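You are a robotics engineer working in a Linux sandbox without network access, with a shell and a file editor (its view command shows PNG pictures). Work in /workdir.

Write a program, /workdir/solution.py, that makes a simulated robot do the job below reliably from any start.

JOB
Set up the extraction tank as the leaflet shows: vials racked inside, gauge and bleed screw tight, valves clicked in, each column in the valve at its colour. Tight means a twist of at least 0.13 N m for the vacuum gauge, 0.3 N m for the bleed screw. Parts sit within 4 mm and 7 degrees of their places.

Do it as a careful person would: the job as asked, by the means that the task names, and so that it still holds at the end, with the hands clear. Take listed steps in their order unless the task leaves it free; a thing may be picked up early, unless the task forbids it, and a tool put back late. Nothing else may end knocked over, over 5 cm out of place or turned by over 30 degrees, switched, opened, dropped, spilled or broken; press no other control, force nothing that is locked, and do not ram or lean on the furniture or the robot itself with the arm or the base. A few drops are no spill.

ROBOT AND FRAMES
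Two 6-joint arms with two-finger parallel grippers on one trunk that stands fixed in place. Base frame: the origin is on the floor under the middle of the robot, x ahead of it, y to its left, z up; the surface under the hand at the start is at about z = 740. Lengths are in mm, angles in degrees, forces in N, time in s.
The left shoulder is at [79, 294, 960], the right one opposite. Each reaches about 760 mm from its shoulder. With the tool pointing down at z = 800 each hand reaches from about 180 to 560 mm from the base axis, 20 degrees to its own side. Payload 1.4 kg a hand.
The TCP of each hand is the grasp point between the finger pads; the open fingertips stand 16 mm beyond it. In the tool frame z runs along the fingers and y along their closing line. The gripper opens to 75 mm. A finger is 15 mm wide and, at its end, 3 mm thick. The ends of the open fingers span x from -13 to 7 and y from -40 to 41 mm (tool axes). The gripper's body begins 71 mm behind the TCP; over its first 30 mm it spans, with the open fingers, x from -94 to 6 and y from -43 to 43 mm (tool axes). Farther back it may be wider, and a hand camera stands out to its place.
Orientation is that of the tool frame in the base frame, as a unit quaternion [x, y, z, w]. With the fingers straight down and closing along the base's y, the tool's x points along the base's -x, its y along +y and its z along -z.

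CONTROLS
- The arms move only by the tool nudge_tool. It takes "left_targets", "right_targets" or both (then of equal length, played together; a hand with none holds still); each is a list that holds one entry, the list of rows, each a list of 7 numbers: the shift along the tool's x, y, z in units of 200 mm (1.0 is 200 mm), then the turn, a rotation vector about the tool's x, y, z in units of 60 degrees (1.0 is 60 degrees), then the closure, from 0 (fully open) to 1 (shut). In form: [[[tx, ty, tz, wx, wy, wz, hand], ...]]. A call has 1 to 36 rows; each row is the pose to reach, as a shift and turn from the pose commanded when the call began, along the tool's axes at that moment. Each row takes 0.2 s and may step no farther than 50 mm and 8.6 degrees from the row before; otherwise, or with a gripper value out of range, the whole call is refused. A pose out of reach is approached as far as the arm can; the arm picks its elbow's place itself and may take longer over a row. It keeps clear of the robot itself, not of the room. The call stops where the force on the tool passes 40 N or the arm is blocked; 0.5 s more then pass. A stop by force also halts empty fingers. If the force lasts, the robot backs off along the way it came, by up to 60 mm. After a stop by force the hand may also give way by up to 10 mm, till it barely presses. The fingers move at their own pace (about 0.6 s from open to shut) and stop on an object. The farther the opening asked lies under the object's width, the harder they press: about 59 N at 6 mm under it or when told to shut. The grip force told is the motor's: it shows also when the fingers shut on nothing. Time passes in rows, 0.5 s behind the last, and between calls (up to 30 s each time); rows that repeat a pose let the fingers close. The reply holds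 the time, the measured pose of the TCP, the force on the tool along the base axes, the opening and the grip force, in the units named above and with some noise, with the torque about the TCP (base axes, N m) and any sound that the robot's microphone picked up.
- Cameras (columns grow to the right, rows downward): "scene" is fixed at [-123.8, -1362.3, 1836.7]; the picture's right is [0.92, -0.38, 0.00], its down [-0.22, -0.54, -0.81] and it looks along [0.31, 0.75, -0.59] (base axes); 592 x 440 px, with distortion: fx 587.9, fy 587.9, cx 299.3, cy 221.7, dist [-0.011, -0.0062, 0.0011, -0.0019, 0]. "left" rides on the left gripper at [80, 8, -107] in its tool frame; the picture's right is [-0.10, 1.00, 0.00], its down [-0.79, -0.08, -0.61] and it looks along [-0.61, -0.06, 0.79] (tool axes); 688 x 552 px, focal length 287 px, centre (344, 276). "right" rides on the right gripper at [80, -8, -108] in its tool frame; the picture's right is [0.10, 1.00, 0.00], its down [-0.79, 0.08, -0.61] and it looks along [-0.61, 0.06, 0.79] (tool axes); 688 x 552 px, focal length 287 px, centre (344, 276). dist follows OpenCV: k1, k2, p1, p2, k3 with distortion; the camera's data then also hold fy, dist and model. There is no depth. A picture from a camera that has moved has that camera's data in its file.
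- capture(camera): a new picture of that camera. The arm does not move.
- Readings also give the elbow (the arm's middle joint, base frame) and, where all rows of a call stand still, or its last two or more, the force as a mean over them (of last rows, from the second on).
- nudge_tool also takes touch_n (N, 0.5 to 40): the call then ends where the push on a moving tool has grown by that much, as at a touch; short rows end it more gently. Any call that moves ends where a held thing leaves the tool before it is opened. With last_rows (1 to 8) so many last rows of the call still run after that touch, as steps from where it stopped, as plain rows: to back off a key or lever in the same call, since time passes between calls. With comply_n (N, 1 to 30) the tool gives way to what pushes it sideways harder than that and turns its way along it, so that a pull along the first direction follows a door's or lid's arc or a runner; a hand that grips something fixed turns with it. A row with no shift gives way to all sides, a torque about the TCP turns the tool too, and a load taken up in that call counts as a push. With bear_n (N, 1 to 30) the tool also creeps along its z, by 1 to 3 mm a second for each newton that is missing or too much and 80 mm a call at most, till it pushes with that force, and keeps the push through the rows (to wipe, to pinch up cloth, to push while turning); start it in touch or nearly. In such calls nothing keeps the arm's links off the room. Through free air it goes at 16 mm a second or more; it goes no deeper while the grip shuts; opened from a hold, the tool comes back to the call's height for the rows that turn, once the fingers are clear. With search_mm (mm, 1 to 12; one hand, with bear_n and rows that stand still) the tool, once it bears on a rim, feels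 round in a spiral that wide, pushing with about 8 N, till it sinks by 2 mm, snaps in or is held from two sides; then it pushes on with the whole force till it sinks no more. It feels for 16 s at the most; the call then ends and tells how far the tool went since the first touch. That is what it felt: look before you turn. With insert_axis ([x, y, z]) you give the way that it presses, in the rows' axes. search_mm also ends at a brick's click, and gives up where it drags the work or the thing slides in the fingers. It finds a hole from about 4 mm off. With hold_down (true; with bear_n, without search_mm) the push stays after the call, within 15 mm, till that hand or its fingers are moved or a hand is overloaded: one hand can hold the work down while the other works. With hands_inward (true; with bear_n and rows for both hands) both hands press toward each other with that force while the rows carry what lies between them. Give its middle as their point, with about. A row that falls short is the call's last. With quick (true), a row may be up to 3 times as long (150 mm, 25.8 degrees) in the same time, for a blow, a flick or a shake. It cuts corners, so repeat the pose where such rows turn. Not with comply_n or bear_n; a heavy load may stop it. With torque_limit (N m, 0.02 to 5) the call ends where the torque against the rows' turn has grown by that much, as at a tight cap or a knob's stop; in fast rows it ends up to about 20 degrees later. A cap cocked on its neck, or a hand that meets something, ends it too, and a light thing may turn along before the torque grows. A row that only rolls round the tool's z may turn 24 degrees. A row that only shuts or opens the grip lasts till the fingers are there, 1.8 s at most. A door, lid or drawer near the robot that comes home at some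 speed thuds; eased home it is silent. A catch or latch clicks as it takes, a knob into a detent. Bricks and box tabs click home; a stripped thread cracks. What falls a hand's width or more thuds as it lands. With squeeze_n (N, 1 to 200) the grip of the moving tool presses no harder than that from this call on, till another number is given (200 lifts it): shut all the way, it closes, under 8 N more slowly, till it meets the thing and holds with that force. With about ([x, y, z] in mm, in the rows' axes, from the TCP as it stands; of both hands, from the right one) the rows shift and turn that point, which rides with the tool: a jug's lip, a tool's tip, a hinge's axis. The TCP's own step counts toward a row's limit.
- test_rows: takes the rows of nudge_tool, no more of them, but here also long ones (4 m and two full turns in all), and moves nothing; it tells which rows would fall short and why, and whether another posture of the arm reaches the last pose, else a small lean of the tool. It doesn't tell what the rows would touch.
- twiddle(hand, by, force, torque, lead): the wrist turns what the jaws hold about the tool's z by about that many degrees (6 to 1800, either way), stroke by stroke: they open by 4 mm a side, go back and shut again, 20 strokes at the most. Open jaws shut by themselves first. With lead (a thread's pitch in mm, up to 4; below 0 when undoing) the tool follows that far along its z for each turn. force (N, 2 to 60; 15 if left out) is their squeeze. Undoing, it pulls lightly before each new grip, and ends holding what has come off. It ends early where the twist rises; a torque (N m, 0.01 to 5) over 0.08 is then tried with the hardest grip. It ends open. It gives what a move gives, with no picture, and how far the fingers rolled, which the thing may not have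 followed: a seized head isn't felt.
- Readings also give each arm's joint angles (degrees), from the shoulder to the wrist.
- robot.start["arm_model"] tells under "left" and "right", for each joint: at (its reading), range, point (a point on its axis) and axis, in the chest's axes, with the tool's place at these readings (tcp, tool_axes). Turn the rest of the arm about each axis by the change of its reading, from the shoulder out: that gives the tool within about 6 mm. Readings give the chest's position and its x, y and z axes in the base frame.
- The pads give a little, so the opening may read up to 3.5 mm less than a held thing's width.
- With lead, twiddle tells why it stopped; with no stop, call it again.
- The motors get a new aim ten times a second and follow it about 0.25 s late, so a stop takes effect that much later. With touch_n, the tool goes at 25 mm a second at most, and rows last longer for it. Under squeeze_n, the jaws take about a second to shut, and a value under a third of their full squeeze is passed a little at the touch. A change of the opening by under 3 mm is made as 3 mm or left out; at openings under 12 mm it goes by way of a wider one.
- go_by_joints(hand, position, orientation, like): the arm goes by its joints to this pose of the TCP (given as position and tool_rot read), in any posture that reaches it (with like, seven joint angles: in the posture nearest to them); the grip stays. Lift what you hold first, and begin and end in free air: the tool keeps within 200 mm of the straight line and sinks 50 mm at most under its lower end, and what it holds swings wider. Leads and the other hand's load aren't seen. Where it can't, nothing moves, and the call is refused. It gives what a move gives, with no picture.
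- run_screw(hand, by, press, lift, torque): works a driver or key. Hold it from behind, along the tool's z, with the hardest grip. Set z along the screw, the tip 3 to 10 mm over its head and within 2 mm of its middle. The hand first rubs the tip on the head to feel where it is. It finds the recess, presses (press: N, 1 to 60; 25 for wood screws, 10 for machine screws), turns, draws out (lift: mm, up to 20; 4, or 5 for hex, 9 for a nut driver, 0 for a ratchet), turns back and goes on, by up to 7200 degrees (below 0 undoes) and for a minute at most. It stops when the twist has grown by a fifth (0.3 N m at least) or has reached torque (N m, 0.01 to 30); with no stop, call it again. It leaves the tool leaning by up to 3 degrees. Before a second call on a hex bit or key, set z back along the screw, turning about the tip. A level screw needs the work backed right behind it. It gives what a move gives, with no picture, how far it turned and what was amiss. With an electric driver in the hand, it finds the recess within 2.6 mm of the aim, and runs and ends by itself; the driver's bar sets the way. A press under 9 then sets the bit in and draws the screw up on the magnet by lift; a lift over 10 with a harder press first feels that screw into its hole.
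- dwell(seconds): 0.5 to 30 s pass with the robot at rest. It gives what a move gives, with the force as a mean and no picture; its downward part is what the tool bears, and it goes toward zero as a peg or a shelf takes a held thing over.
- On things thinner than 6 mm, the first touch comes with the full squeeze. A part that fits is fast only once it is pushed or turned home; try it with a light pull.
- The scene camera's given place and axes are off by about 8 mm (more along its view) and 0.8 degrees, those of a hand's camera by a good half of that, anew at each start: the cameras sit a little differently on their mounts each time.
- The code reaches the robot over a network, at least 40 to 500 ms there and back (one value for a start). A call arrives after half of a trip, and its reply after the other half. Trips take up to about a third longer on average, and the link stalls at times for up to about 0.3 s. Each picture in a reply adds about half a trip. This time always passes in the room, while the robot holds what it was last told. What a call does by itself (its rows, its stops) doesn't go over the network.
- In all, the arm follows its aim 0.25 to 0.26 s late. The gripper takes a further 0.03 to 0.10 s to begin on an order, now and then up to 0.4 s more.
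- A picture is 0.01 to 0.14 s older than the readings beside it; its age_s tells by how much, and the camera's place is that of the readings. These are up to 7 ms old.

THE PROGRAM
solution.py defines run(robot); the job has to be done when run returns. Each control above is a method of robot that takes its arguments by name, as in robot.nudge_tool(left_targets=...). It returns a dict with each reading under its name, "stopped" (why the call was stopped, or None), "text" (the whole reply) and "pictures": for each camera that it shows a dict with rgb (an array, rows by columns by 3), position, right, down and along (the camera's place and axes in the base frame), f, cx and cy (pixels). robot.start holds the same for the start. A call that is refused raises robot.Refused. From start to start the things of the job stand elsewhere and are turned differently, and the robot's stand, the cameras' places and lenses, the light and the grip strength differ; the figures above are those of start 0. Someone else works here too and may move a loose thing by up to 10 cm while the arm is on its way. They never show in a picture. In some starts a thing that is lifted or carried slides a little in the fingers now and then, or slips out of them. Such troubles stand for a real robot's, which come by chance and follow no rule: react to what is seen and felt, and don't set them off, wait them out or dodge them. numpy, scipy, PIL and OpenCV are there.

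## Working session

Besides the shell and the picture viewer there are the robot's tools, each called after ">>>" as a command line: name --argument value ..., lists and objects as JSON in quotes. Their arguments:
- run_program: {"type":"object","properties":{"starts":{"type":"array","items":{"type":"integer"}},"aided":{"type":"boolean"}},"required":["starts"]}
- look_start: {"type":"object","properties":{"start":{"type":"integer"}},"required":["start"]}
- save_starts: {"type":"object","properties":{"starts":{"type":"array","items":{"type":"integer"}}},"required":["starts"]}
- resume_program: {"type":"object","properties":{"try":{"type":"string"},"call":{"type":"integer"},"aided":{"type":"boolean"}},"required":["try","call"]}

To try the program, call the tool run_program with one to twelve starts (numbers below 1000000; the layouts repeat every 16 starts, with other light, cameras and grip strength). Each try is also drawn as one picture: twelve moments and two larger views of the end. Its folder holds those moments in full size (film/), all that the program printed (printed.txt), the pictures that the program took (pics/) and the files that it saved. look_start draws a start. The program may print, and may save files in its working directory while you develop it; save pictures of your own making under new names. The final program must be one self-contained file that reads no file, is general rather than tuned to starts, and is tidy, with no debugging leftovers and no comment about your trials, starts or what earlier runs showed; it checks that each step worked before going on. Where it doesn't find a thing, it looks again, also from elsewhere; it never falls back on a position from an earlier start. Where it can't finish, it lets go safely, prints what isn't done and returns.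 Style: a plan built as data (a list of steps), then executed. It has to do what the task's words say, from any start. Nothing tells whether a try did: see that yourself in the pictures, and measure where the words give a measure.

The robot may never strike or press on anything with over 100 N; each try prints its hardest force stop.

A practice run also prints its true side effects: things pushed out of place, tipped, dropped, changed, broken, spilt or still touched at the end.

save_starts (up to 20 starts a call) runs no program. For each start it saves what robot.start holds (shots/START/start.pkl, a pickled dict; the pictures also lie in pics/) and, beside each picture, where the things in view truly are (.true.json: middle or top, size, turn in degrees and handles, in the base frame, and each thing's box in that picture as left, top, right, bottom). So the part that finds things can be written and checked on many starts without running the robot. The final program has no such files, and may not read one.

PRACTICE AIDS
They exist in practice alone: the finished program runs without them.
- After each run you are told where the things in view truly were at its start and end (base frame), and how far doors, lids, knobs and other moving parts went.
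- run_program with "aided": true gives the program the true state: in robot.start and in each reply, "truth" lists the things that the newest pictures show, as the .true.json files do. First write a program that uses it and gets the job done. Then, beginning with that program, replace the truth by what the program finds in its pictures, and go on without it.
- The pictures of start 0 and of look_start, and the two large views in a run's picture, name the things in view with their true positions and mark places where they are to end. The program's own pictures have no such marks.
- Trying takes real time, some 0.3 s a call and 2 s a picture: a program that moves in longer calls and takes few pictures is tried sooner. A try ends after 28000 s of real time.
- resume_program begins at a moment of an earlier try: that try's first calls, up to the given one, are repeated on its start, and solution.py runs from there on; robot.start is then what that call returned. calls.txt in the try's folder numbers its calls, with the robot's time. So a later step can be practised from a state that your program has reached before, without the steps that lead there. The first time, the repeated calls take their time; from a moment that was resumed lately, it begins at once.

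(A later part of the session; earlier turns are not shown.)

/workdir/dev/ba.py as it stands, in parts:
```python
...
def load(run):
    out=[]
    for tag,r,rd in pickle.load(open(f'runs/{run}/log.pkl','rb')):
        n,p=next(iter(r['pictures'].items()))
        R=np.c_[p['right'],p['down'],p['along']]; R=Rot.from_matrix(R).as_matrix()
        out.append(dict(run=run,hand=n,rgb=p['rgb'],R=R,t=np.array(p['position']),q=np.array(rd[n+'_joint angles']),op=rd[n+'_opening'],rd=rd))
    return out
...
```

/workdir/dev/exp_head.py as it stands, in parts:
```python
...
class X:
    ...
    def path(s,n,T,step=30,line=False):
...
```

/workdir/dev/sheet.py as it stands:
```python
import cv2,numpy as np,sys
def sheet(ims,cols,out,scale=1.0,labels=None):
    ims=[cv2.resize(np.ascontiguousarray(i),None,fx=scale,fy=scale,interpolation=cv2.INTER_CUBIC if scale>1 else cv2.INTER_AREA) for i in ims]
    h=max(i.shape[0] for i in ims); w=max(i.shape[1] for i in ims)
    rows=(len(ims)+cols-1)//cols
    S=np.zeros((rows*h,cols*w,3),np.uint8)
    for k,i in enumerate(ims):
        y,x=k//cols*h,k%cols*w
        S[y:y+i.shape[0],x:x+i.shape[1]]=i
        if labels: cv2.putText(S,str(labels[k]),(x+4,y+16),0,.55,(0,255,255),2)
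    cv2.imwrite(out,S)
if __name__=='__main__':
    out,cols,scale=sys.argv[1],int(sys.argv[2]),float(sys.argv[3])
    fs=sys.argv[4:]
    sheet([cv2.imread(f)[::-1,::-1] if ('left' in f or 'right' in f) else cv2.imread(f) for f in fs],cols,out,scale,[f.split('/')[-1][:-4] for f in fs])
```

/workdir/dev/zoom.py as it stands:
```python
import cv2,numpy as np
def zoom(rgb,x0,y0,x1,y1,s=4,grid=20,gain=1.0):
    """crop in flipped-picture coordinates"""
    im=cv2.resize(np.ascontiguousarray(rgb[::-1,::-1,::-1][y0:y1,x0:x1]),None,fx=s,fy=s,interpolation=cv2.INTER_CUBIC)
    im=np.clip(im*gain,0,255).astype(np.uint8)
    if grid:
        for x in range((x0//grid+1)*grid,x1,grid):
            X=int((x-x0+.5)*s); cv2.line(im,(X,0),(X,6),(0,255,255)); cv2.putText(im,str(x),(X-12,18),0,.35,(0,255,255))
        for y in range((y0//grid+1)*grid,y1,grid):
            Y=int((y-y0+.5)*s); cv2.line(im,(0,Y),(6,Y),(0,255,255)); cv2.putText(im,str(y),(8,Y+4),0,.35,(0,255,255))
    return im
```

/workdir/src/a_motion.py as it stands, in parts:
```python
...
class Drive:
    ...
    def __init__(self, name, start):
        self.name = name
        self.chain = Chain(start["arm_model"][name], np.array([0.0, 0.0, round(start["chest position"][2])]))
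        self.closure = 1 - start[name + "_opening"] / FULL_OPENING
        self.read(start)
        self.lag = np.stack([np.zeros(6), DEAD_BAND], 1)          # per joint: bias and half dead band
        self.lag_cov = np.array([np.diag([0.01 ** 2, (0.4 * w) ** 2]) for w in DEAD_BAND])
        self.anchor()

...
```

>>> run_program --starts '[0,1,2,3,4,5,6,7,8,9,10,11]' --aided true

```text
start 0: the program ran to its end; ended at 77 s after 96 calls; force stops 0; side effects: none; picture: runs/006_start0/film.png
truly, at the start (base frame, mm): vacuum tank middle [592.0, -125.0, 788.0], turned -94.0 degrees; vial rack middle [350.0, -142.0, 775.0], turned -93.0 degrees; tank lid middle [470.0, -125.0, 758.0], turned -93.0 degrees; collection vial middle [338.0, -340.0, 778.0], turned -90.0 degrees; extraction column middle [411.0, 189.0, 775.0], turned -176.0 degrees; collection vial middle [386.0, -340.0, 778.0], turned -90.0 degrees; extraction column middle [299.0, 201.0, 775.0], turned 143.0 degrees; collection vial middle [434.0, -340.0, 778.0], turned -90.0 degrees; extraction column middle [609.0, 93.0, 775.0], turned -32.0 degrees; collection vial middle [482.0, -339.0, 778.0], turned -90.0 degrees; extraction column middle [407.0, 228.0, 775.0], turned 77.0 degrees; collection vial middle [530.0, -339.0, 778.0], turned -90.0 degrees; extraction column middle [392.0, 139.0, 781.0], turned -89.0 degrees; vacuum gauge middle [487.0, -488.0, 756.0], turned -168.0 degrees; bleed screw middle [508.0, -401.0, 753.0], turned 106.0 degrees; flow valve middle [279.0, -4.0, 747.0], turned 172.0 degrees
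truly, at the end (base frame, mm): vacuum tank middle [592.0, -125.0, 788.0], turned -94.0 degrees; vial rack middle [350.0, -142.0, 775.0], turned -93.0 degrees; tank lid middle [470.0, -125.0, 758.0], turned -93.0 degrees; collection vial middle [338.0, -340.0, 778.0], turned -90.0 degrees; extraction column middle [411.0, 189.0, 775.0], turned -176.0 degrees; collection vial middle [386.0, -340.0, 778.0], turned -90.0 degrees; extraction column middle [299.0, 201.0, 775.0], turned 143.0 degrees; collection vial middle [434.0, -340.0, 778.0], turned -90.0 degrees; extraction column middle [609.0, 93.0, 775.0], turned -32.0 degrees; collection vial middle [482.0, -339.0, 778.0], turned -90.0 degrees; extraction column middle [407.0, 228.0, 775.0], turned 77.0 degrees; collection vial middle [530.0, -339.0, 778.0], turned -90.0 degrees; extraction column middle [392.0, 139.0, 781.0], turned -89.0 degrees; vacuum gauge middle [487.0, -488.0, 756.0], turned -168.0 degrees; bleed screw middle [508.0, -401.0, 753.0], turned 106.0 degrees; flow valve middle [279.0, -4.0, 747.0], turned 172.0 degrees

start 1: the program ran to its end; ended at 93 s after 96 calls; force stops 0; side effects: none; picture: runs/006_start1/film.png
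truly, at the start (base frame, mm): vacuum tank middle [617.0, -206.0, 788.0], turned -91.0 degrees; vial rack middle [351.0, -259.0, 775.0], turned -91.0 degrees; tank lid middle [473.0, -241.0, 758.0], turned -91.0 degrees; collection vial middle [456.0, -426.0, 778.0], turned -89.0 degrees; extraction column middle [521.0, 105.0, 775.0], turned -29.0 degrees; collection vial middle [504.0, -424.0, 778.0], turned -89.0 degrees; extraction column middle [331.0, 112.0, 775.0], turned 133.0 degrees; collection vial middle [552.0, -423.0, 778.0], turned -89.0 degrees; extraction column middle [690.0, -13.0, 775.0], turned -163.0 degrees; collection vial middle [600.0, -422.0, 778.0], turned -89.0 degrees; extraction column middle [417.0, 42.0, 781.0], turned -90.0 degrees; collection vial middle [648.0, -421.0, 778.0], turned -89.0 degrees; extraction column middle [562.0, 112.0, 775.0], turned 23.0 degrees; vacuum gauge middle [397.0, -492.0, 756.0], turned -100.0 degrees; bleed screw middle [475.0, -519.0, 753.0], turned 163.0 degrees; flow valve middle [344.0, 1.0, 747.0], turned -170.0 degrees
truly, at the end (base frame, mm): vacuum tank middle [617.0, -206.0, 788.0], turned -91.0 degrees; vial rack middle [351.0, -259.0, 775.0], turned -91.0 degrees; tank lid middle [473.0, -241.0, 758.0], turned -91.0 degrees; collection vial middle [456.0, -426.0, 778.0], turned -89.0 degrees; extraction column middle [521.0, 105.0, 775.0], turned -29.0 degrees; collection vial middle [504.0, -424.0, 778.0], turned -89.0 degrees; extraction column middle [331.0, 112.0, 775.0], turned 133.0 degrees; collection vial middle [552.0, -423.0, 778.0], turned -89.0 degrees; extraction column middle [690.0, -13.0, 775.0], turned -163.0 degrees; collection vial middle [600.0, -422.0, 778.0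], turned -89.0 degrees; extraction column middle [417.0, 42.0, 781.0], turned -90.0 degrees; collection vial middle [648.0, -421.0, 778.0], turned -89.0 degrees; extraction column middle [562.0, 112.0, 775.0], turned 23.0 degrees; vacuum gauge middle [397.0, -492.0, 756.0], turned -100.0 degrees; bleed screw middle [475.0, -519.0, 753.0], turned 163.0 degrees; flow valve middle [344.0, 1.0, 747.0], turned -170.0 degrees

start 2: the program ran to its end; ended at 17 s after 15 calls; force stops 0; side effects: none; picture: runs/006_start2/film.png
truly, at the start (base frame, mm): vacuum tank middle [488.0, -18.0, 788.0], turned -88.0 degrees; vial rack middle [250.0, -12.0, 775.0], turned -89.0 degrees; tank lid middle [344.0, -30.0, 758.0], turned -87.0 degrees; collection vial middle [231.0, -211.0, 778.0], turned -89.0 degrees; extraction column middle [511.0, 214.0, 775.0], turned 90.0 degrees; collection vial middle [279.0, -210.0, 778.0], turned -89.0 degrees; extraction column middle [234.0, 300.0, 775.0], turned 59.0 degrees; collection vial middle [327.0, -209.0, 778.0], turned -89.0 degrees; extraction column middle [401.0, 298.0, 775.0], turned 152.0 degrees; collection vial middle [375.0, -208.0, 778.0], turned -89.0 degrees; extraction column middle [273.0, 325.0, 775.0], turned 76.0 degrees; collection vial middle [423.0, -207.0, 778.0], turned -89.0 degrees; extraction column middle [353.0, 310.0, 775.0], turned 51.0 degrees; vacuum gauge middle [397.0, -374.0, 756.0], turned 82.0 degrees; bleed screw middle [372.0, -267.0, 753.0], turned -30.0 degrees; flow valve middle [212.0, 197.0, 747.0], turned 12.0 degrees
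truly, at the end (base frame, mm): vacuum tank middle [488.0, -18.0, 788.0], turned -88.0 degrees; vial rack middle [250.0, -12.0, 775.0], turned -89.0 degrees; tank lid middle [344.0, -30.0, 758.0], turned -87.0 degrees; collection vial middle [231.0, -211.0, 778.0], turned -89.0 degrees; extraction column middle [511.0, 214.0, 775.0], turned 90.0 degrees; collection vial middle [279.0, -210.0, 778.0], turned -89.0 degrees; extraction column middle [234.0, 300.0, 775.0], turned 59.0 degrees; collection vial middle [327.0, -209.0, 778.0], turned -89.0 degrees; extraction column middle [401.0, 298.0, 775.0], turned 152.0 degrees; collection vial middle [375.0, -208.0, 778.0], turned -89.0 degrees; extraction column middle [273.0, 325.0, 775.0], turned 76.0 degrees; collection vial middle [423.0, -207.0, 778.0], turned -89.0 degrees; extraction column middle [353.0, 310.0, 775.0], turned 51.0 degrees; vacuum gauge middle [397.0, -374.0, 756.0], turned 82.0 degrees; bleed screw middle [372.0, -267.0, 753.0], turned -30.0 degrees; flow valve middle [212.0, 197.0, 747.0], turned 12.0 degrees

start 3: the program ran to its end; ended at 13 s after 15 calls; force stops 0; side effects: none; picture: runs/006_start3/film.png
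truly, at the start (base frame, mm): vacuum tank middle [468.0, -20.0, 788.0], turned -96.0 degrees; vial rack middle [195.0, 7.0, 775.0], turned 85.0 degrees; tank lid middle [329.0, -40.0, 758.0], turned -95.0 degrees; collection vial middle [219.0, -212.0, 778.0], turned -90.0 degrees; extraction column middle [367.0, 216.0, 775.0], turned 127.0 degrees; collection vial middle [267.0, -212.0, 778.0], turned -90.0 degrees; extraction column middle [203.0, 214.0, 775.0], turned -82.0 degrees; collection vial middle [315.0, -212.0, 778.0], turned -90.0 degrees; extraction column middle [513.0, 242.0, 775.0], turned -102.0 degrees; collection vial middle [363.0, -212.0, 778.0], turned -90.0 degrees; extraction column middle [263.0, 258.0, 781.0], turned -91.0 degrees; collection vial middle [411.0, -212.0, 778.0], turned -90.0 degrees; extraction column middle [308.0, 322.0, 775.0], turned 23.0 degrees; vacuum gauge middle [330.0, -280.0, 756.0], turned 176.0 degrees; bleed screw middle [499.0, -201.0, 753.0], turned -47.0 degrees; flow valve middle [219.0, 170.0, 762.0], turned -90.0 degrees
truly, at the end (base frame, mm): vacuum tank middle [468.0, -20.0, 788.0], turned -96.0 degrees; vial rack middle [195.0, 7.0, 775.0], turned 85.0 degrees; tank lid middle [329.0, -40.0, 758.0], turned -95.0 degrees; collection vial middle [219.0, -212.0, 778.0], turned -90.0 degrees; extraction column middle [367.0, 216.0, 775.0], turned 127.0 degrees; collection vial middle [267.0, -212.0, 778.0], turned -90.0 degrees; extraction column middle [203.0, 214.0, 775.0], turned -82.0 degrees; collection vial middle [315.0, -212.0, 778.0], turned -90.0 degrees; extraction column middle [513.0, 242.0, 775.0], turned -102.0 degrees; collection vial middle [363.0, -212.0, 778.0], turned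 -90.0 degrees; extraction column middle [263.0, 258.0, 781.0], turned -91.0 degrees; collection vial middle [411.0, -212.0, 778.0], turned -90.0 degrees; extraction column middle [308.0, 322.0, 775.0], turned 23.0 degrees; vacuum gauge middle [330.0, -280.0, 756.0], turned 176.0 degrees; bleed screw middle [499.0, -201.0, 753.0], turned -47.0 degrees; flow valve middle [219.0, 170.0, 762.0], turned -90.0 degrees

start 4: the program crashed; ended at 0 s after 1 calls; force stops 0; side effects: none; picture: runs/006_start4/film.png
truly, at the start (base frame, mm): vacuum tank middle [501.0, -217.0, 788.0], turned -92.0 degrees; vial rack middle [269.0, -230.0, 775.0], turned -79.0 degrees; tank lid middle [392.0, -220.0, 758.0], turned -90.0 degrees; collection vial middle [269.0, -412.0, 778.0], turned -90.0 degrees; extraction column middle [444.0, 127.0, 775.0], turned 11.0 degrees; collection vial middle [317.0, -412.0, 778.0], turned -90.0 degrees; extraction column middle [242.0, 107.0, 775.0], turned 107.0 degrees; collection vial middle [365.0, -412.0, 778.0], turned -90.0 degrees; extraction column middle [537.0, 115.0, 775.0], turned 146.0 degrees; collection vial middle [413.0, -412.0, 778.0], turned -90.0 degrees; extraction column middle [373.0, 126.0, 775.0], turned 168.0 degrees; collection vial middle [461.0, -412.0, 778.0], turned -90.0 degrees; extraction column middle [365.0, 42.0, 781.0], turned -90.0 degrees; vacuum gauge middle [422.0, -575.0, 756.0], turned -5.0 degrees; bleed screw middle [520.0, -520.0, 753.0], turned 134.0 degrees; flow valve middle [220.0, -25.0, 747.0], turned 43.0 degrees
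truly, at the end (base frame, mm): vacuum tank middle [501.0, -217.0, 788.0], turned -92.0 degrees; vial rack middle [269.0, -230.0, 775.0], turned -79.0 degrees; tank lid middle [392.0, -220.0, 758.0], turned -90.0 degrees; collection vial middle [269.0, -412.0, 778.0], turned -90.0 degrees; extraction column middle [444.0, 127.0, 775.0], turned 11.0 degrees; collection vial middle [317.0, -412.0, 778.0], turned -90.0 degrees; extraction column middle [242.0, 107.0, 775.0], turned 107.0 degrees; collection vial middle [365.0, -412.0, 778.0], turned -90.0 degrees; extraction column middle [537.0, 115.0, 775.0], turned 146.0 degrees; collection vial middle [413.0, -412.0, 778.0], turned -90.0 degrees; extraction column middle [373.0, 126.0, 775.0], turned 168.0 degrees; collection vial middle [461.0, -412.0, 778.0], turned -90.0 degrees; extraction column middle [365.0, 42.0, 781.0], turned -90.0 degrees; vacuum gauge middle [422.0, -575.0, 756.0], turned -5.0 degrees; bleed screw middle [520.0, -520.0, 753.0], turned 134.0 degrees; flow valve middle [220.0, -25.0, 747.0], turned 43.0 degrees
Traceback (most recent call last):
  File "solution.py", line 309, in run
    x.go(left=tool([390,110,970],-25,15),right=tool([390,-210,970],15,15),line=False); x.snap('left'); x.snap('right')
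    ~~~~^^^^^^^^^^^^^^^^^^^^^^^^^^^^^^^^^^^^^^^^^^^^^^^^^^^^^^^^^^^^^^^^^^^^^^^^^^^^^
  File "solution.py", line 289, in go
    ok=s.b.follow(P,W,free)
  File "solution.py", line 261, in follow
    done = self.send(aims, **options)
  File "solution.py", line 244, in send
    reply = self.take(self.robot.nudge_tool(**targets, **options))
                      ~~~~~~~~~~~~~~~~~~~~~^^^^^^^^^^^^^^^^^^^^^^
Refused: -0.0013333333333331865 is not a number from 0 to 1

start 5: the program ran to its end; ended at 15 s after 15 calls; force stops 0; side effects: none; picture: runs/006_start5/film.png
truly, at the start (base frame, mm): vacuum tank middle [655.0, -172.0, 788.0], turned -91.0 degrees; vial rack middle [358.0, -193.0, 775.0], turned -87.0 degrees; tank lid middle [487.0, -180.0, 758.0], turned -94.0 degrees; collection vial middle [344.0, -358.0, 778.0], turned -101.0 degrees; extraction column middle [493.0, 150.0, 775.0], turned 148.0 degrees; collection vial middle [391.0, -367.0, 778.0], turned -101.0 degrees; extraction column middle [379.0, 85.0, 781.0], turned -91.0 degrees; collection vial middle [439.0, -377.0, 778.0], turned -101.0 degrees; extraction column middle [553.0, 133.0, 775.0], turned 76.0 degrees; collection vial middle [486.0, -386.0, 778.0], turned -101.0 degrees; extraction column middle [423.0, 164.0, 775.0], turned 9.0 degrees; collection vial middle [533.0, -395.0, 778.0], turned -101.0 degrees; extraction column middle [475.0, 82.0, 781.0], turned -91.0 degrees; vacuum gauge middle [467.0, -568.0, 756.0], turned -80.0 degrees; bleed screw middle [608.0, -506.0, 753.0], turned -117.0 degrees; flow valve middle [324.0, 54.0, 747.0], turned 7.0 degrees
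truly, at the end (base frame, mm): vacuum tank middle [655.0, -172.0, 788.0], turned -91.0 degrees; vial rack middle [358.0, -193.0, 775.0], turned -87.0 degrees; tank lid middle [487.0, -180.0, 758.0], turned -94.0 degrees; collection vial middle [344.0, -358.0, 778.0], turned -101.0 degrees; extraction column middle [493.0, 150.0, 775.0], turned 148.0 degrees; collection vial middle [391.0, -367.0, 778.0], turned -101.0 degrees; extraction column middle [379.0, 85.0, 781.0], turned -91.0 degrees; collection vial middle [439.0, -377.0, 778.0], turned -101.0 degrees; extraction column middle [553.0, 133.0, 775.0], turned 76.0 degrees; collection vial middle [486.0, -386.0, 778.0], turned -101.0 degrees; extraction column middle [423.0, 164.0, 775.0], turned 9.0 degrees; collection vial middle [533.0, -395.0, 778.0], turned -101.0 degrees; extraction column middle [475.0, 82.0, 781.0], turned -91.0 degrees; vacuum gauge middle [467.0, -568.0, 756.0], turned -80.0 degrees; bleed screw middle [608.0, -506.0, 753.0], turned -117.0 degrees; flow valve middle [324.0, 54.0, 747.0], turned 7.0 degrees

start 6: the program crashed; ended at 0 s after 1 calls; force stops 0; side effects: none; picture: runs/006_start6/film.png
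truly, at the start (base frame, mm): vacuum tank middle [587.0, -130.0, 788.0], turned -96.0 degrees; vial rack middle [329.0, -152.0, 775.0], turned -86.0 degrees; tank lid middle [433.0, -144.0, 758.0], turned -95.0 degrees; collection vial middle [319.0, -312.0, 778.0], turned -90.0 degrees; extraction column middle [563.0, 183.0, 775.0], turned 27.0 degrees; collection vial middle [367.0, -312.0, 778.0], turned -90.0 degrees; extraction column middle [319.0, 142.0, 781.0], turned -90.0 degrees; collection vial middle [415.0, -312.0, 778.0], turned -90.0 degrees; extraction column middle [588.0, 234.0, 775.0], turned 41.0 degrees; collection vial middle [463.0, -312.0, 778.0], turned -90.0 degrees; extraction column middle [352.0, 192.0, 748.0], turned 18.0 degrees; collection vial middle [511.0, -312.0, 778.0], turned -90.0 degrees; extraction column middle [415.0, 142.0, 781.0], turned -90.0 degrees; vacuum gauge middle [470.0, -481.0, 756.0], turned -48.0 degrees; bleed screw middle [482.0, -401.0, 753.0], turned 59.0 degrees; flow valve middle [300.0, 24.0, 747.0], turned 85.0 degrees
truly, at the end (base frame, mm): vacuum tank middle [587.0, -130.0, 788.0], turned -96.0 degrees; vial rack middle [329.0, -152.0, 775.0], turned -86.0 degrees; tank lid middle [433.0, -144.0, 758.0], turned -95.0 degrees; collection vial middle [319.0, -312.0, 778.0], turned -90.0 degrees; extraction column middle [563.0, 183.0, 775.0], turned 27.0 degrees; collection vial middle [367.0, -312.0, 778.0], turned -90.0 degrees; extraction column middle [319.0, 142.0, 781.0], turned -90.0 degrees; collection vial middle [415.0, -312.0, 778.0], turned -90.0 degrees; extraction column middle [588.0, 234.0, 775.0], turned 41.0 degrees; collection vial middle [463.0, -312.0, 778.0], turned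 -90.0 degrees; extraction column middle [352.0, 192.0, 748.0], turned 18.0 degrees; collection vial middle [511.0, -312.0, 778.0], turned -90.0 degrees; extraction column middle [415.0, 142.0, 781.0], turned -90.0 degrees; vacuum gauge middle [470.0, -481.0, 756.0], turned -48.0 degrees; bleed screw middle [482.0, -401.0, 753.0], turned 59.0 degrees; flow valve middle [300.0, 24.0, 747.0], turned 85.0 degrees
Traceback (most recent call last):
  File "solution.py", line 309, in run
    x.go(left=tool([390,110,970],-25,15),right=tool([390,-210,970],15,15),line=False); x.snap('left'); x.snap('right')
    ~~~~^^^^^^^^^^^^^^^^^^^^^^^^^^^^^^^^^^^^^^^^^^^^^^^^^^^^^^^^^^^^^^^^^^^^^^^^^^^^^
  File "solution.py", line 289, in go
    ok=s.b.follow(P,W,free)
  File "solution.py", line 261, in follow
    done = self.send(aims, **options)
  File "solution.py", line 244, in send
    reply = self.take(self.robot.nudge_tool(**targets, **options))
                      ~~~~~~~~~~~~~~~~~~~~~^^^^^^^^^^^^^^^^^^^^^^
Refused: -0.0013333333333331865 is not a number from 0 to 1

start 7: the program ran to its end; ended at 14 s after 15 calls; force stops 0; side effects: none; picture: runs/006_start7/film.png
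truly, at the start (base frame, mm): vacuum tank middle [622.0, -61.0, 788.0], turned -91.0 degrees; vial rack middle [375.0, -116.0, 775.0], turned -88.0 degrees; tank lid middle [489.0, -85.0, 758.0], turned -100.0 degrees; collection vial middle [450.0, -263.0, 778.0], turned -92.0 degrees; extraction column middle [513.0, 192.0, 781.0], turned -90.0 degrees; collection vial middle [497.0, -264.0, 778.0], turned -92.0 degrees; extraction column middle [337.0, 252.0, 775.0], turned -48.0 degrees; collection vial middle [545.0, -266.0, 778.0], turned -92.0 degrees; extraction column middle [616.0, 288.0, 775.0], turned 72.0 degrees; collection vial middle [593.0, -267.0, 778.0], turned -92.0 degrees; extraction column middle [411.0, 275.0, 775.0], turned -56.0 degrees; collection vial middle [641.0, -268.0, 778.0], turned -92.0 degrees; extraction column middle [573.0, 256.0, 775.0], turned 139.0 degrees; vacuum gauge middle [466.0, -421.0, 756.0], turned -117.0 degrees; bleed screw middle [610.0, -325.0, 753.0], turned -122.0 degrees; flow valve middle [317.0, 160.0, 747.0], turned 16.0 degrees
truly, at the end (base frame, mm): vacuum tank middle [622.0, -61.0, 788.0], turned -91.0 degrees; vial rack middle [375.0, -116.0, 775.0], turned -88.0 degrees; tank lid middle [489.0, -85.0, 758.0], turned -100.0 degrees; collection vial middle [450.0, -263.0, 778.0], turned -92.0 degrees; extraction column middle [513.0, 192.0, 781.0], turned -90.0 degrees; collection vial middle [497.0, -264.0, 778.0], turned -92.0 degrees; extraction column middle [337.0, 252.0, 775.0], turned -48.0 degrees; collection vial middle [545.0, -266.0, 778.0], turned -92.0 degrees; extraction column middle [616.0, 288.0, 775.0], turned 72.0 degrees; collection vial middle [593.0, -267.0, 778.0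], turned -92.0 degrees; extraction column middle [411.0, 275.0, 775.0], turned -56.0 degrees; collection vial middle [641.0, -268.0, 778.0], turned -92.0 degrees; extraction column middle [573.0, 256.0, 775.0], turned 139.0 degrees; vacuum gauge middle [466.0, -421.0, 756.0], turned -117.0 degrees; bleed screw middle [610.0, -325.0, 753.0], turned -122.0 degrees; flow valve middle [317.0, 160.0, 747.0], turned 16.0 degrees

start 8: the program ran to its end; ended at 21 s after 15 calls; force stops 0; side effects: none; picture: runs/006_start8/film.png
truly, at the start (base frame, mm): vacuum tank middle [543.0, -76.0, 788.0], turned -84.0 degrees; vial rack middle [256.0, -77.0, 775.0], turned -95.0 degrees; tank lid middle [390.0, -93.0, 758.0], turned -89.0 degrees; collection vial middle [269.0, -262.0, 778.0], turned -90.0 degrees; extraction column middle [456.0, 273.0, 775.0], turned -76.0 degrees; collection vial middle [317.0, -262.0, 778.0], turned -90.0 degrees; extraction column middle [281.0, 250.0, 775.0], turned 8.0 degrees; collection vial middle [365.0, -262.0, 778.0], turned -90.0 degrees; extraction column middle [461.0, 192.0, 781.0], turned -90.0 degrees; collection vial middle [413.0, -262.0, 778.0], turned -90.0 degrees; extraction column middle [384.0, 251.0, 775.0], turned -6.0 degrees; collection vial middle [461.0, -262.0, 778.0], turned -90.0 degrees; extraction column middle [365.0, 192.0, 781.0], turned -90.0 degrees; vacuum gauge middle [410.0, -377.0, 756.0], turned -54.0 degrees; bleed screw middle [390.0, -317.0, 753.0], turned 6.0 degrees; flow valve middle [269.0, 120.0, 762.0], turned -90.0 degrees
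truly, at the end (base frame, mm): vacuum tank middle [543.0, -76.0, 788.0], turned -84.0 degrees; vial rack middle [256.0, -77.0, 775.0], turned -95.0 degrees; tank lid middle [390.0, -93.0, 758.0], turned -89.0 degrees; collection vial middle [269.0, -262.0, 778.0], turned -90.0 degrees; extraction column middle [456.0, 273.0, 775.0], turned -76.0 degrees; collection vial middle [317.0, -262.0, 778.0], turned -90.0 degrees; extraction column middle [281.0, 250.0, 775.0], turned 8.0 degrees; collection vial middle [365.0, -262.0, 778.0], turned -90.0 degrees; extraction column middle [461.0, 192.0, 781.0], turned -90.0 degrees; collection vial middle [413.0, -262.0, 778.0], turned -90.0 degrees; extraction column middle [384.0, 251.0, 775.0], turned -6.0 degrees; collection vial middle [461.0, -262.0, 778.0], turned -90.0 degrees; extraction column middle [365.0, 192.0, 781.0], turned -90.0 degrees; vacuum gauge middle [410.0, -377.0, 756.0], turned -54.0 degrees; bleed screw middle [390.0, -317.0, 753.0], turned 6.0 degrees; flow valve middle [269.0, 120.0, 762.0], turned -90.0 degrees

start 9: the program crashed; ended at 0 s after 1 calls; force stops 0; side effects: none; picture: runs/006_start9/film.png
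truly, at the start (base frame, mm): vacuum tank middle [601.0, -31.0, 788.0], turned 87.0 degrees; vial rack middle [315.0, -55.0, 775.0], turned -96.0 degrees; tank lid middle [443.0, -41.0, 758.0], turned -85.0 degrees; collection vial middle [325.0, -222.0, 778.0], turned -91.0 degrees; extraction column middle [596.0, 247.0, 775.0], turned 106.0 degrees; collection vial middle [373.0, -223.0, 778.0], turned -91.0 degrees; extraction column middle [284.0, 337.0, 775.0], turned 13.0 degrees; collection vial middle [421.0, -224.0, 778.0], turned -91.0 degrees; extraction column middle [558.0, 303.0, 775.0], turned -159.0 degrees; collection vial middle [469.0, -225.0, 778.0], turned -91.0 degrees; extraction column middle [357.0, 298.0, 775.0], turned -167.0 degrees; collection vial middle [517.0, -226.0, 778.0], turned -91.0 degrees; extraction column middle [415.0, 242.0, 781.0], turned -90.0 degrees; vacuum gauge middle [433.0, -341.0, 756.0], turned 176.0 degrees; bleed screw middle [552.0, -345.0, 753.0], turned 66.0 degrees; flow valve middle [277.0, 165.0, 747.0], turned -99.0 degrees
truly, at the end (base frame, mm): vacuum tank middle [601.0, -31.0, 788.0], turned 87.0 degrees; vial rack middle [315.0, -55.0, 775.0], turned -96.0 degrees; tank lid middle [443.0, -41.0, 758.0], turned -85.0 degrees; collection vial middle [325.0, -222.0, 778.0], turned -91.0 degrees; extraction column middle [596.0, 247.0, 775.0], turned 106.0 degrees; collection vial middle [373.0, -223.0, 778.0], turned -91.0 degrees; extraction column middle [284.0, 337.0, 775.0], turned 13.0 degrees; collection vial middle [421.0, -224.0, 778.0], turned -91.0 degrees; extraction column middle [558.0, 303.0, 775.0], turned -159.0 degrees; collection vial middle [469.0, -225.0, 778.0], turned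 -91.0 degrees; extraction column middle [357.0, 298.0, 775.0], turned -167.0 degrees; collection vial middle [517.0, -226.0, 778.0], turned -91.0 degrees; extraction column middle [415.0, 242.0, 781.0], turned -90.0 degrees; vacuum gauge middle [433.0, -341.0, 756.0], turned 176.0 degrees; bleed screw middle [552.0, -345.0, 753.0], turned 66.0 degrees; flow valve middle [277.0, 165.0, 747.0], turned -99.0 degrees
Traceback (most recent call last):
  File "solution.py", line 309, in run
    x.go(left=tool([390,110,970],-25,15),right=tool([390,-210,970],15,15),line=False); x.snap('left'); x.snap('right')
    ~~~~^^^^^^^^^^^^^^^^^^^^^^^^^^^^^^^^^^^^^^^^^^^^^^^^^^^^^^^^^^^^^^^^^^^^^^^^^^^^^
  File "solution.py", line 289, in go
    ok=s.b.follow(P,W,free)
  File "solution.py", line 261, in follow
    done = self.send(aims, **options)
  File "solution.py", line 244, in send
    reply = self.take(self.robot.nudge_tool(**targets, **options))
                      ~~~~~~~~~~~~~~~~~~~~~^^^^^^^^^^^^^^^^^^^^^^
Refused: -0.0013333333333331865 is not a number from 0 to 1

start 10: the program ran to its end; ended at 15 s after 15 calls; force stops 0; side effects: none; picture: runs/006_start10/film.png
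truly, at the start (base frame, mm): vacuum tank middle [608.0, -79.0, 788.0], turned -91.0 degrees; vial rack middle [313.0, -115.0, 775.0], turned -89.0 degrees; tank lid middle [482.0, -98.0, 758.0], turned -93.0 degrees; collection vial middle [449.0, -367.0, 778.0], turned -80.0 degrees; extraction column middle [519.0, 229.0, 781.0], turned -84.0 degrees; collection vial middle [496.0, -358.0, 778.0], turned -80.0 degrees; extraction column middle [371.0, 273.0, 748.0], turned -168.0 degrees; collection vial middle [543.0, -349.0, 778.0], turned -80.0 degrees; extraction column middle [634.0, 204.0, 775.0], turned 139.0 degrees; collection vial middle [591.0, -341.0, 778.0], turned -80.0 degrees; extraction column middle [320.0, 75.0, 775.0], turned 64.0 degrees; collection vial middle [638.0, -332.0, 778.0], turned -80.0 degrees; extraction column middle [467.0, 285.0, 748.0], turned 4.0 degrees; vacuum gauge middle [321.0, -337.0, 756.0], turned -78.0 degrees; bleed screw middle [507.0, -446.0, 753.0], turned 167.0 degrees; flow valve middle [306.0, 218.0, 747.0], turned 152.0 degrees
truly, at the end (base frame, mm): vacuum tank middle [608.0, -79.0, 788.0], turned -91.0 degrees; vial rack middle [313.0, -115.0, 775.0], turned -89.0 degrees; tank lid middle [482.0, -98.0, 758.0], turned -93.0 degrees; collection vial middle [449.0, -367.0, 778.0], turned -80.0 degrees; extraction column middle [519.0, 229.0, 781.0], turned -84.0 degrees; collection vial middle [496.0, -358.0, 778.0], turned -80.0 degrees; extraction column middle [371.0, 273.0, 748.0], turned -168.0 degrees; collection vial middle [543.0, -349.0, 778.0], turned -80.0 degrees; extraction column middle [634.0, 204.0, 775.0], turned 139.0 degrees; collection vial middle [591.0, -341.0, 778.0], turned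 -80.0 degrees; extraction column middle [320.0, 75.0, 775.0], turned 64.0 degrees; collection vial middle [638.0, -332.0, 778.0], turned -80.0 degrees; extraction column middle [467.0, 285.0, 748.0], turned 4.0 degrees; vacuum gauge middle [321.0, -337.0, 756.0], turned -78.0 degrees; bleed screw middle [507.0, -446.0, 753.0], turned 167.0 degrees; flow valve middle [306.0, 218.0, 747.0], turned 152.0 degrees

start 11: the program ran to its end; ended at 17 s after 15 calls; force stops 0; side effects: none; picture: runs/006_start11/film.png
truly, at the start (base frame, mm): vacuum tank middle [627.0, -111.0, 788.0], turned -88.0 degrees; vial rack middle [351.0, -109.0, 775.0], turned -88.0 degrees; tank lid middle [479.0, -124.0, 758.0], turned -95.0 degrees; collection vial middle [392.0, -307.0, 778.0], turned -87.0 degrees; extraction column middle [639.0, 190.0, 775.0], turned 35.0 degrees; collection vial middle [440.0, -305.0, 778.0], turned -87.0 degrees; extraction column middle [348.0, 190.0, 775.0], turned -159.0 degrees; collection vial middle [488.0, -302.0, 778.0], turned -87.0 degrees; extraction column middle [689.0, 149.0, 775.0], turned 116.0 degrees; collection vial middle [536.0, -299.0, 778.0], turned -87.0 degrees; extraction column middle [394.0, 180.0, 775.0], turned 133.0 degrees; collection vial middle [584.0, -297.0, 778.0], turned -87.0 degrees; extraction column middle [480.0, 198.0, 775.0], turned 117.0 degrees; vacuum gauge middle [449.0, -432.0, 756.0], turned -62.0 degrees; bleed screw middle [556.0, -398.0, 753.0], turned -118.0 degrees; flow valve middle [343.0, 41.0, 747.0], turned -14.0 degrees
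truly, at the end (base frame, mm): vacuum tank middle [627.0, -111.0, 788.0], turned -88.0 degrees; vial rack middle [351.0, -109.0, 775.0], turned -88.0 degrees; tank lid middle [479.0, -124.0, 758.0], turned -95.0 degrees; collection vial middle [392.0, -307.0, 778.0], turned -87.0 degrees; extraction column middle [639.0, 190.0, 775.0], turned 35.0 degrees; collection vial middle [440.0, -305.0, 778.0], turned -87.0 degrees; extraction column middle [348.0, 190.0, 775.0], turned -159.0 degrees; collection vial middle [488.0, -302.0, 778.0], turned -87.0 degrees; extraction column middle [689.0, 149.0, 775.0], turned 116.0 degrees; collection vial middle [536.0, -299.0, 778.0], turned -87.0 degrees; extraction column middle [394.0, 180.0, 775.0], turned 133.0 degrees; collection vial middle [584.0, -297.0, 778.0], turned -87.0 degrees; extraction column middle [480.0, 198.0, 775.0], turned 117.0 degrees; vacuum gauge middle [449.0, -432.0, 756.0], turned -62.0 degrees; bleed screw middle [556.0, -398.0, 753.0], turned -118.0 degrees; flow valve middle [343.0, 41.0, 747.0], turned -14.0 degrees
```

```bash
cd /workdir && sed -i 's|self.closure = 1 - start\[name + "_opening"\] / FULL_OPENING|self.closure = max(0.0, 1 - start[name + "_opening"] / FULL_OPENING)|' src/a_motion.py && cat > dev/plot.py <<'E'
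import cv2,numpy as np
def plot(series,w=620,h=300,title='',ylim=None,dots=True):
    im=np.full((h,w,3),255,np.uint8); X=np.concatenate([s[0] for s in series]); Y=np.concatenate([s[1] for s in series])
    x0,x1=X.min(),X.max(); y0,y1=ylim or (Y.min(),Y.max()); y1+=1e-9
    f=lambda x,y:(int(40+(x-x0)/(x1-x0+1e-9)*(w-50)),int(h-18-(y-y0)/(y1-y0)*(h-36)))
    for y in np.linspace(y0,y1,5):
        cv2.line(im,f(x0,y),f(x1,y),(220,220,220)); cv2.putText(im,'%.2f'%y,(0,f(x0,y)[1]+4),0,.38,(0,0,0))
    for x in np.linspace(x0,x1,5): cv2.putText(im,'%.4g'%x,(f(x,y0)[0]-12,h-3),0,.38,(0,0,0))
    for (x,y),c in zip(series,[(200,0,0),(0,0,220),(0,150,0),(160,0,160),(0,140,200),(0,0,0)]*4):
        p=[f(a,b) for a,b in zip(x,y)]
        if dots!=2: cv2.polylines(im,[np.array(p)],False,c,1,cv2.LINE_AA)
        if dots:
            for q in p: cv2.circle(im,q,2,c,-1)
    cv2.putText(im,title,(45,12),0,.45,(0,0,0)); return im
E
python3 - <<'E'
import sys,pickle; sys.path.insert(0,'/workdir/dev')
from plot import *; from sheet import sheet
ims=[]
for j in range(6):
    S=[]
    for r,n in ((0,'left'),(0,'right'),(1,'left'),(1,'right')):
        o=pickle.load(open(f'/workdir/runs/006_start{r}/stair.pkl','rb'))
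        a=np.degrees([x[n][0][j] for x in o]); q=np.degrees([x[n][1][j] for x in o])
        S.append((np.arange(len(a)),a-q))
    ims.append(plot(S,800,300,'J%d aim-q'%(j+1)))
sheet(ims,2,'/workdir/v/a.png')
E
```

```text
(no output)
```

View /workdir/v/a.png

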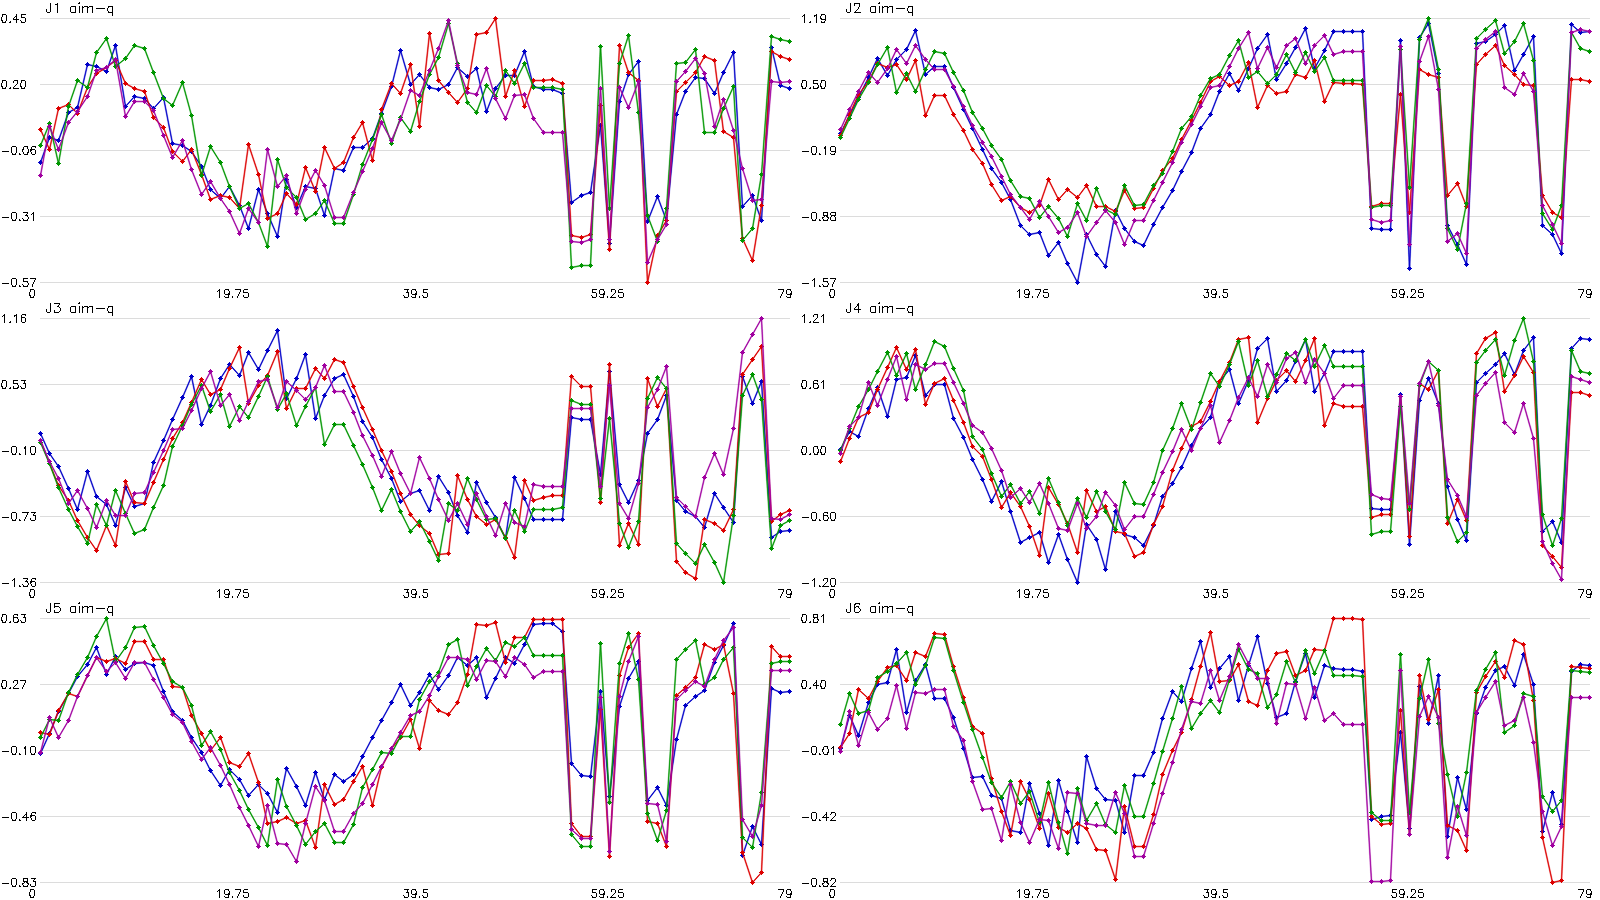

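```bash
cd /workdir && python3 - <<'E'
import sys,pickle; sys.path.insert(0,'/workdir/dev')
from plot import *; from sheet import sheet
np.set_printoptions(precision=2,suppress=True,linewidth=250)
ims=[]
for r,n in ((0,'left'),(1,'right')):
  o=pickle.load(open(f'/workdir/runs/006_start{r}/stair.pkl','rb'))
  for j in range(6):
    a=np.degrees([x[n][0][j] for x in o]); q=np.degrees([x[n][1][j] for x in o]); a0=a[0]
    ims.append(plot([(a[:53]-a0,q[:53]-a0)],530,400,'J%d q vs aim %s'%(j+1,n)))
sheet(ims,3,'/workdir/v/a.png')
E
```

```text
(no output)
```

View /workdir/v/a.png

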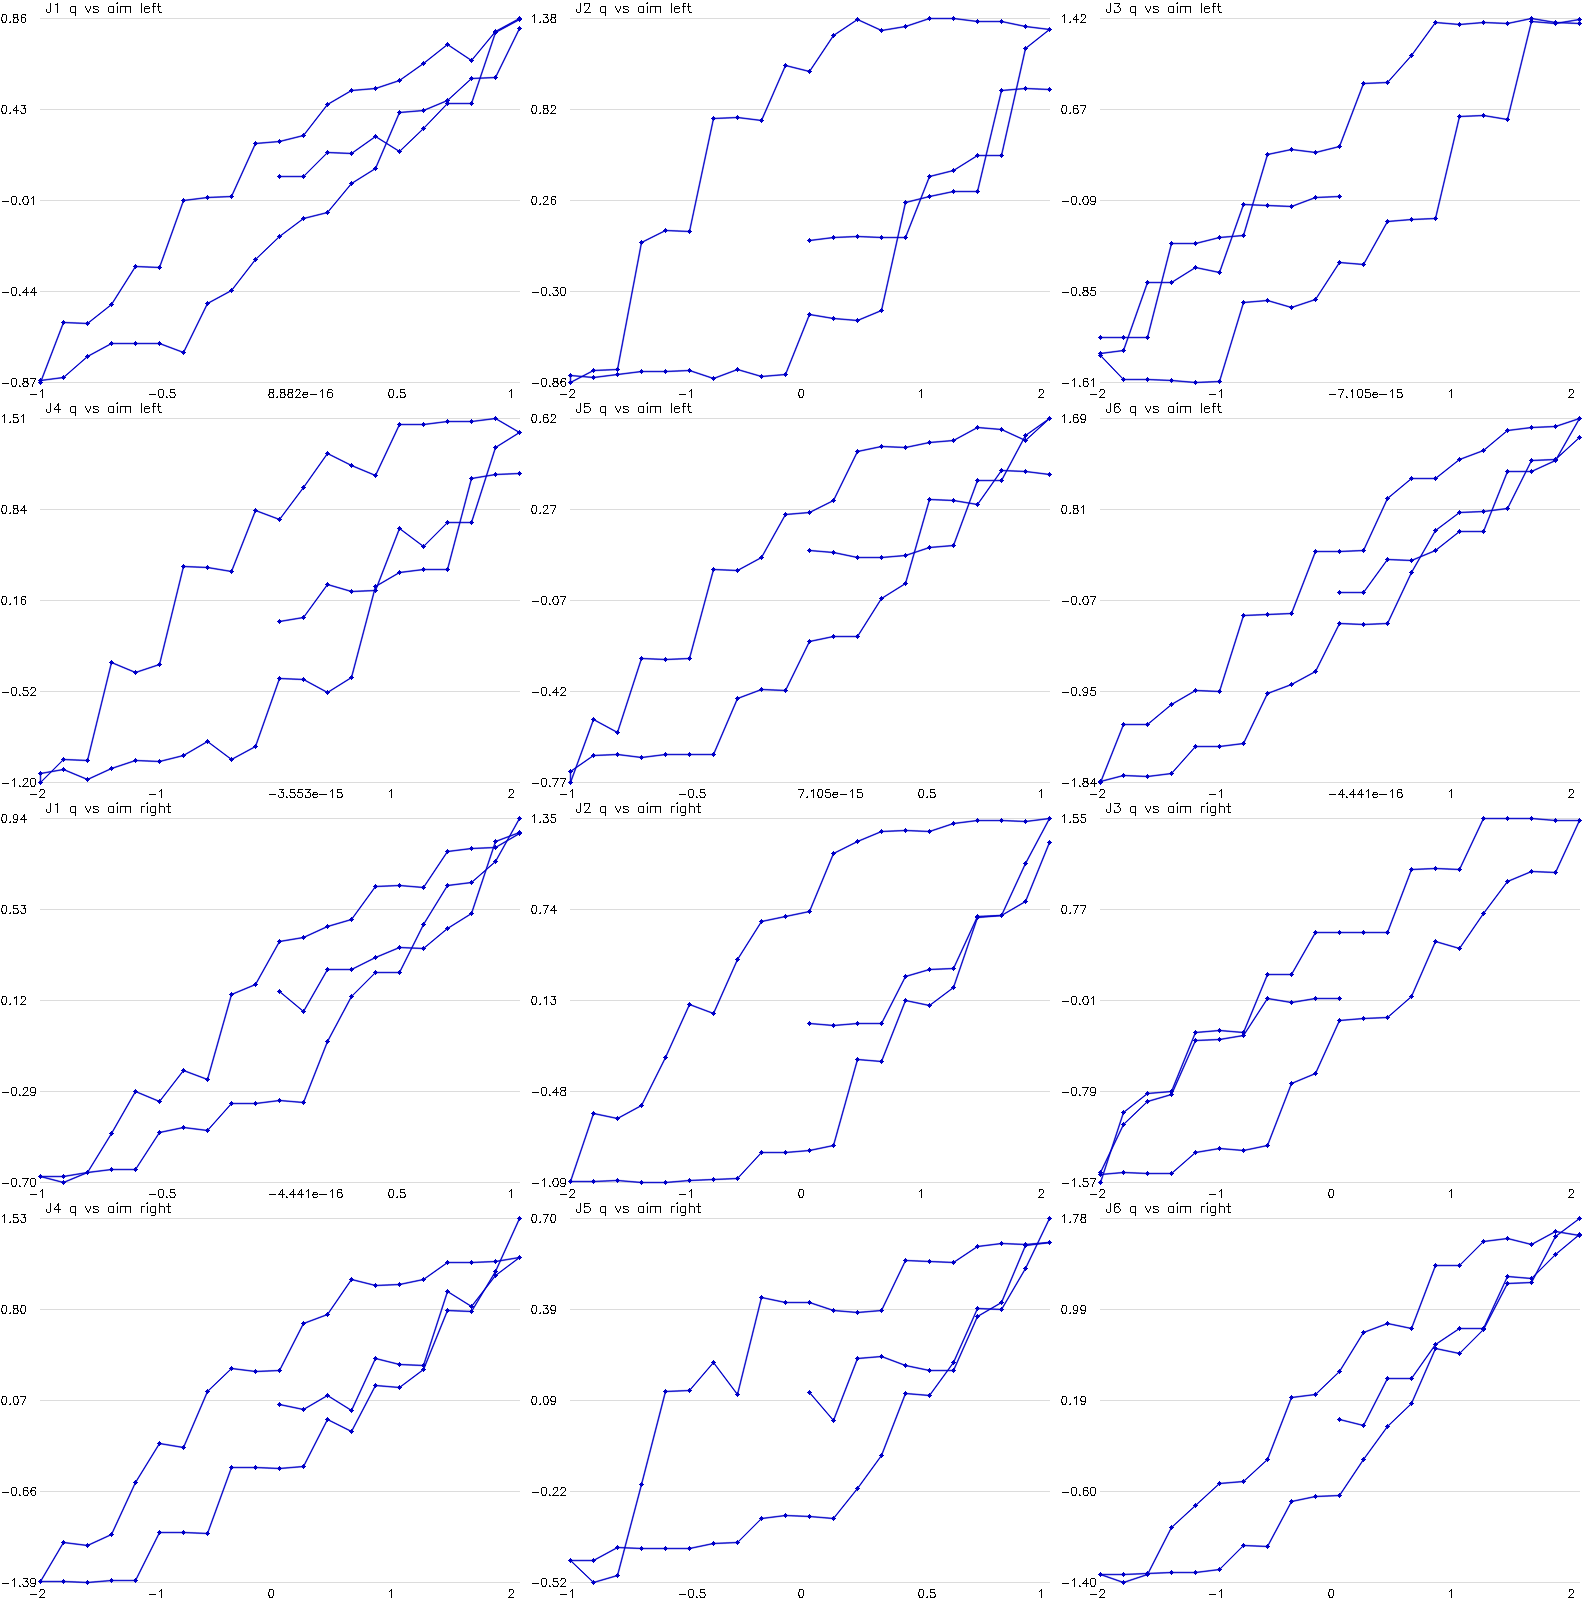

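```bash
cd /workdir
python3 -c "
import pickle,sys,numpy as np
sys.path.insert(0,'dev')
from sheet import sheet
from zoom import zoom
P=pickle.load(open('runs/006_start0/pics.pkl','rb'))['pics']
ims=[zoom(P[k]['pic']['rgb'],130,60,570,320,3,20,1.6) for k in (2,3)]
sheet(ims,1,'v/a.png')
D=pickle.load(open('runs/003_start0/log.pkl','rb')); print(type(D), list(D.keys()) if isinstance(D,dict) else len(D))
"; cat dev/ba.py
```

```text
<class 'list'> 35
import numpy as np,cv2,pickle,sys
from scipy.spatial.transform import Rotation as Rot
from scipy.optimize import least_squares
from scipy.sparse import lil_matrix
def load(run):
    out=[]
    for tag,r,rd in pickle.load(open(f'runs/{run}/log.pkl','rb')):
        n,p=next(iter(r['pictures'].items()))
        R=np.c_[p['right'],p['down'],p['along']]; R=Rot.from_matrix(R).as_matrix()
        out.append(dict(run=run,hand=n,rgb=p['rgb'],R=R,t=np.array(p['position']),q=np.array(rd[n+'_joint angles']),op=rd[n+'_opening'],rd=rd))
    return out
if __name__=='__main__':
    V=load('003_start0')
    from sheet import sheet
    for i,v in enumerate(V): print(i,v['hand'],v['op'],end='; ')
    sheet([V[i]['rgb'][::-1,::-1,::-1] for i in (11,12,13,14,16,18)],3,'v/a.png',.9)
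```

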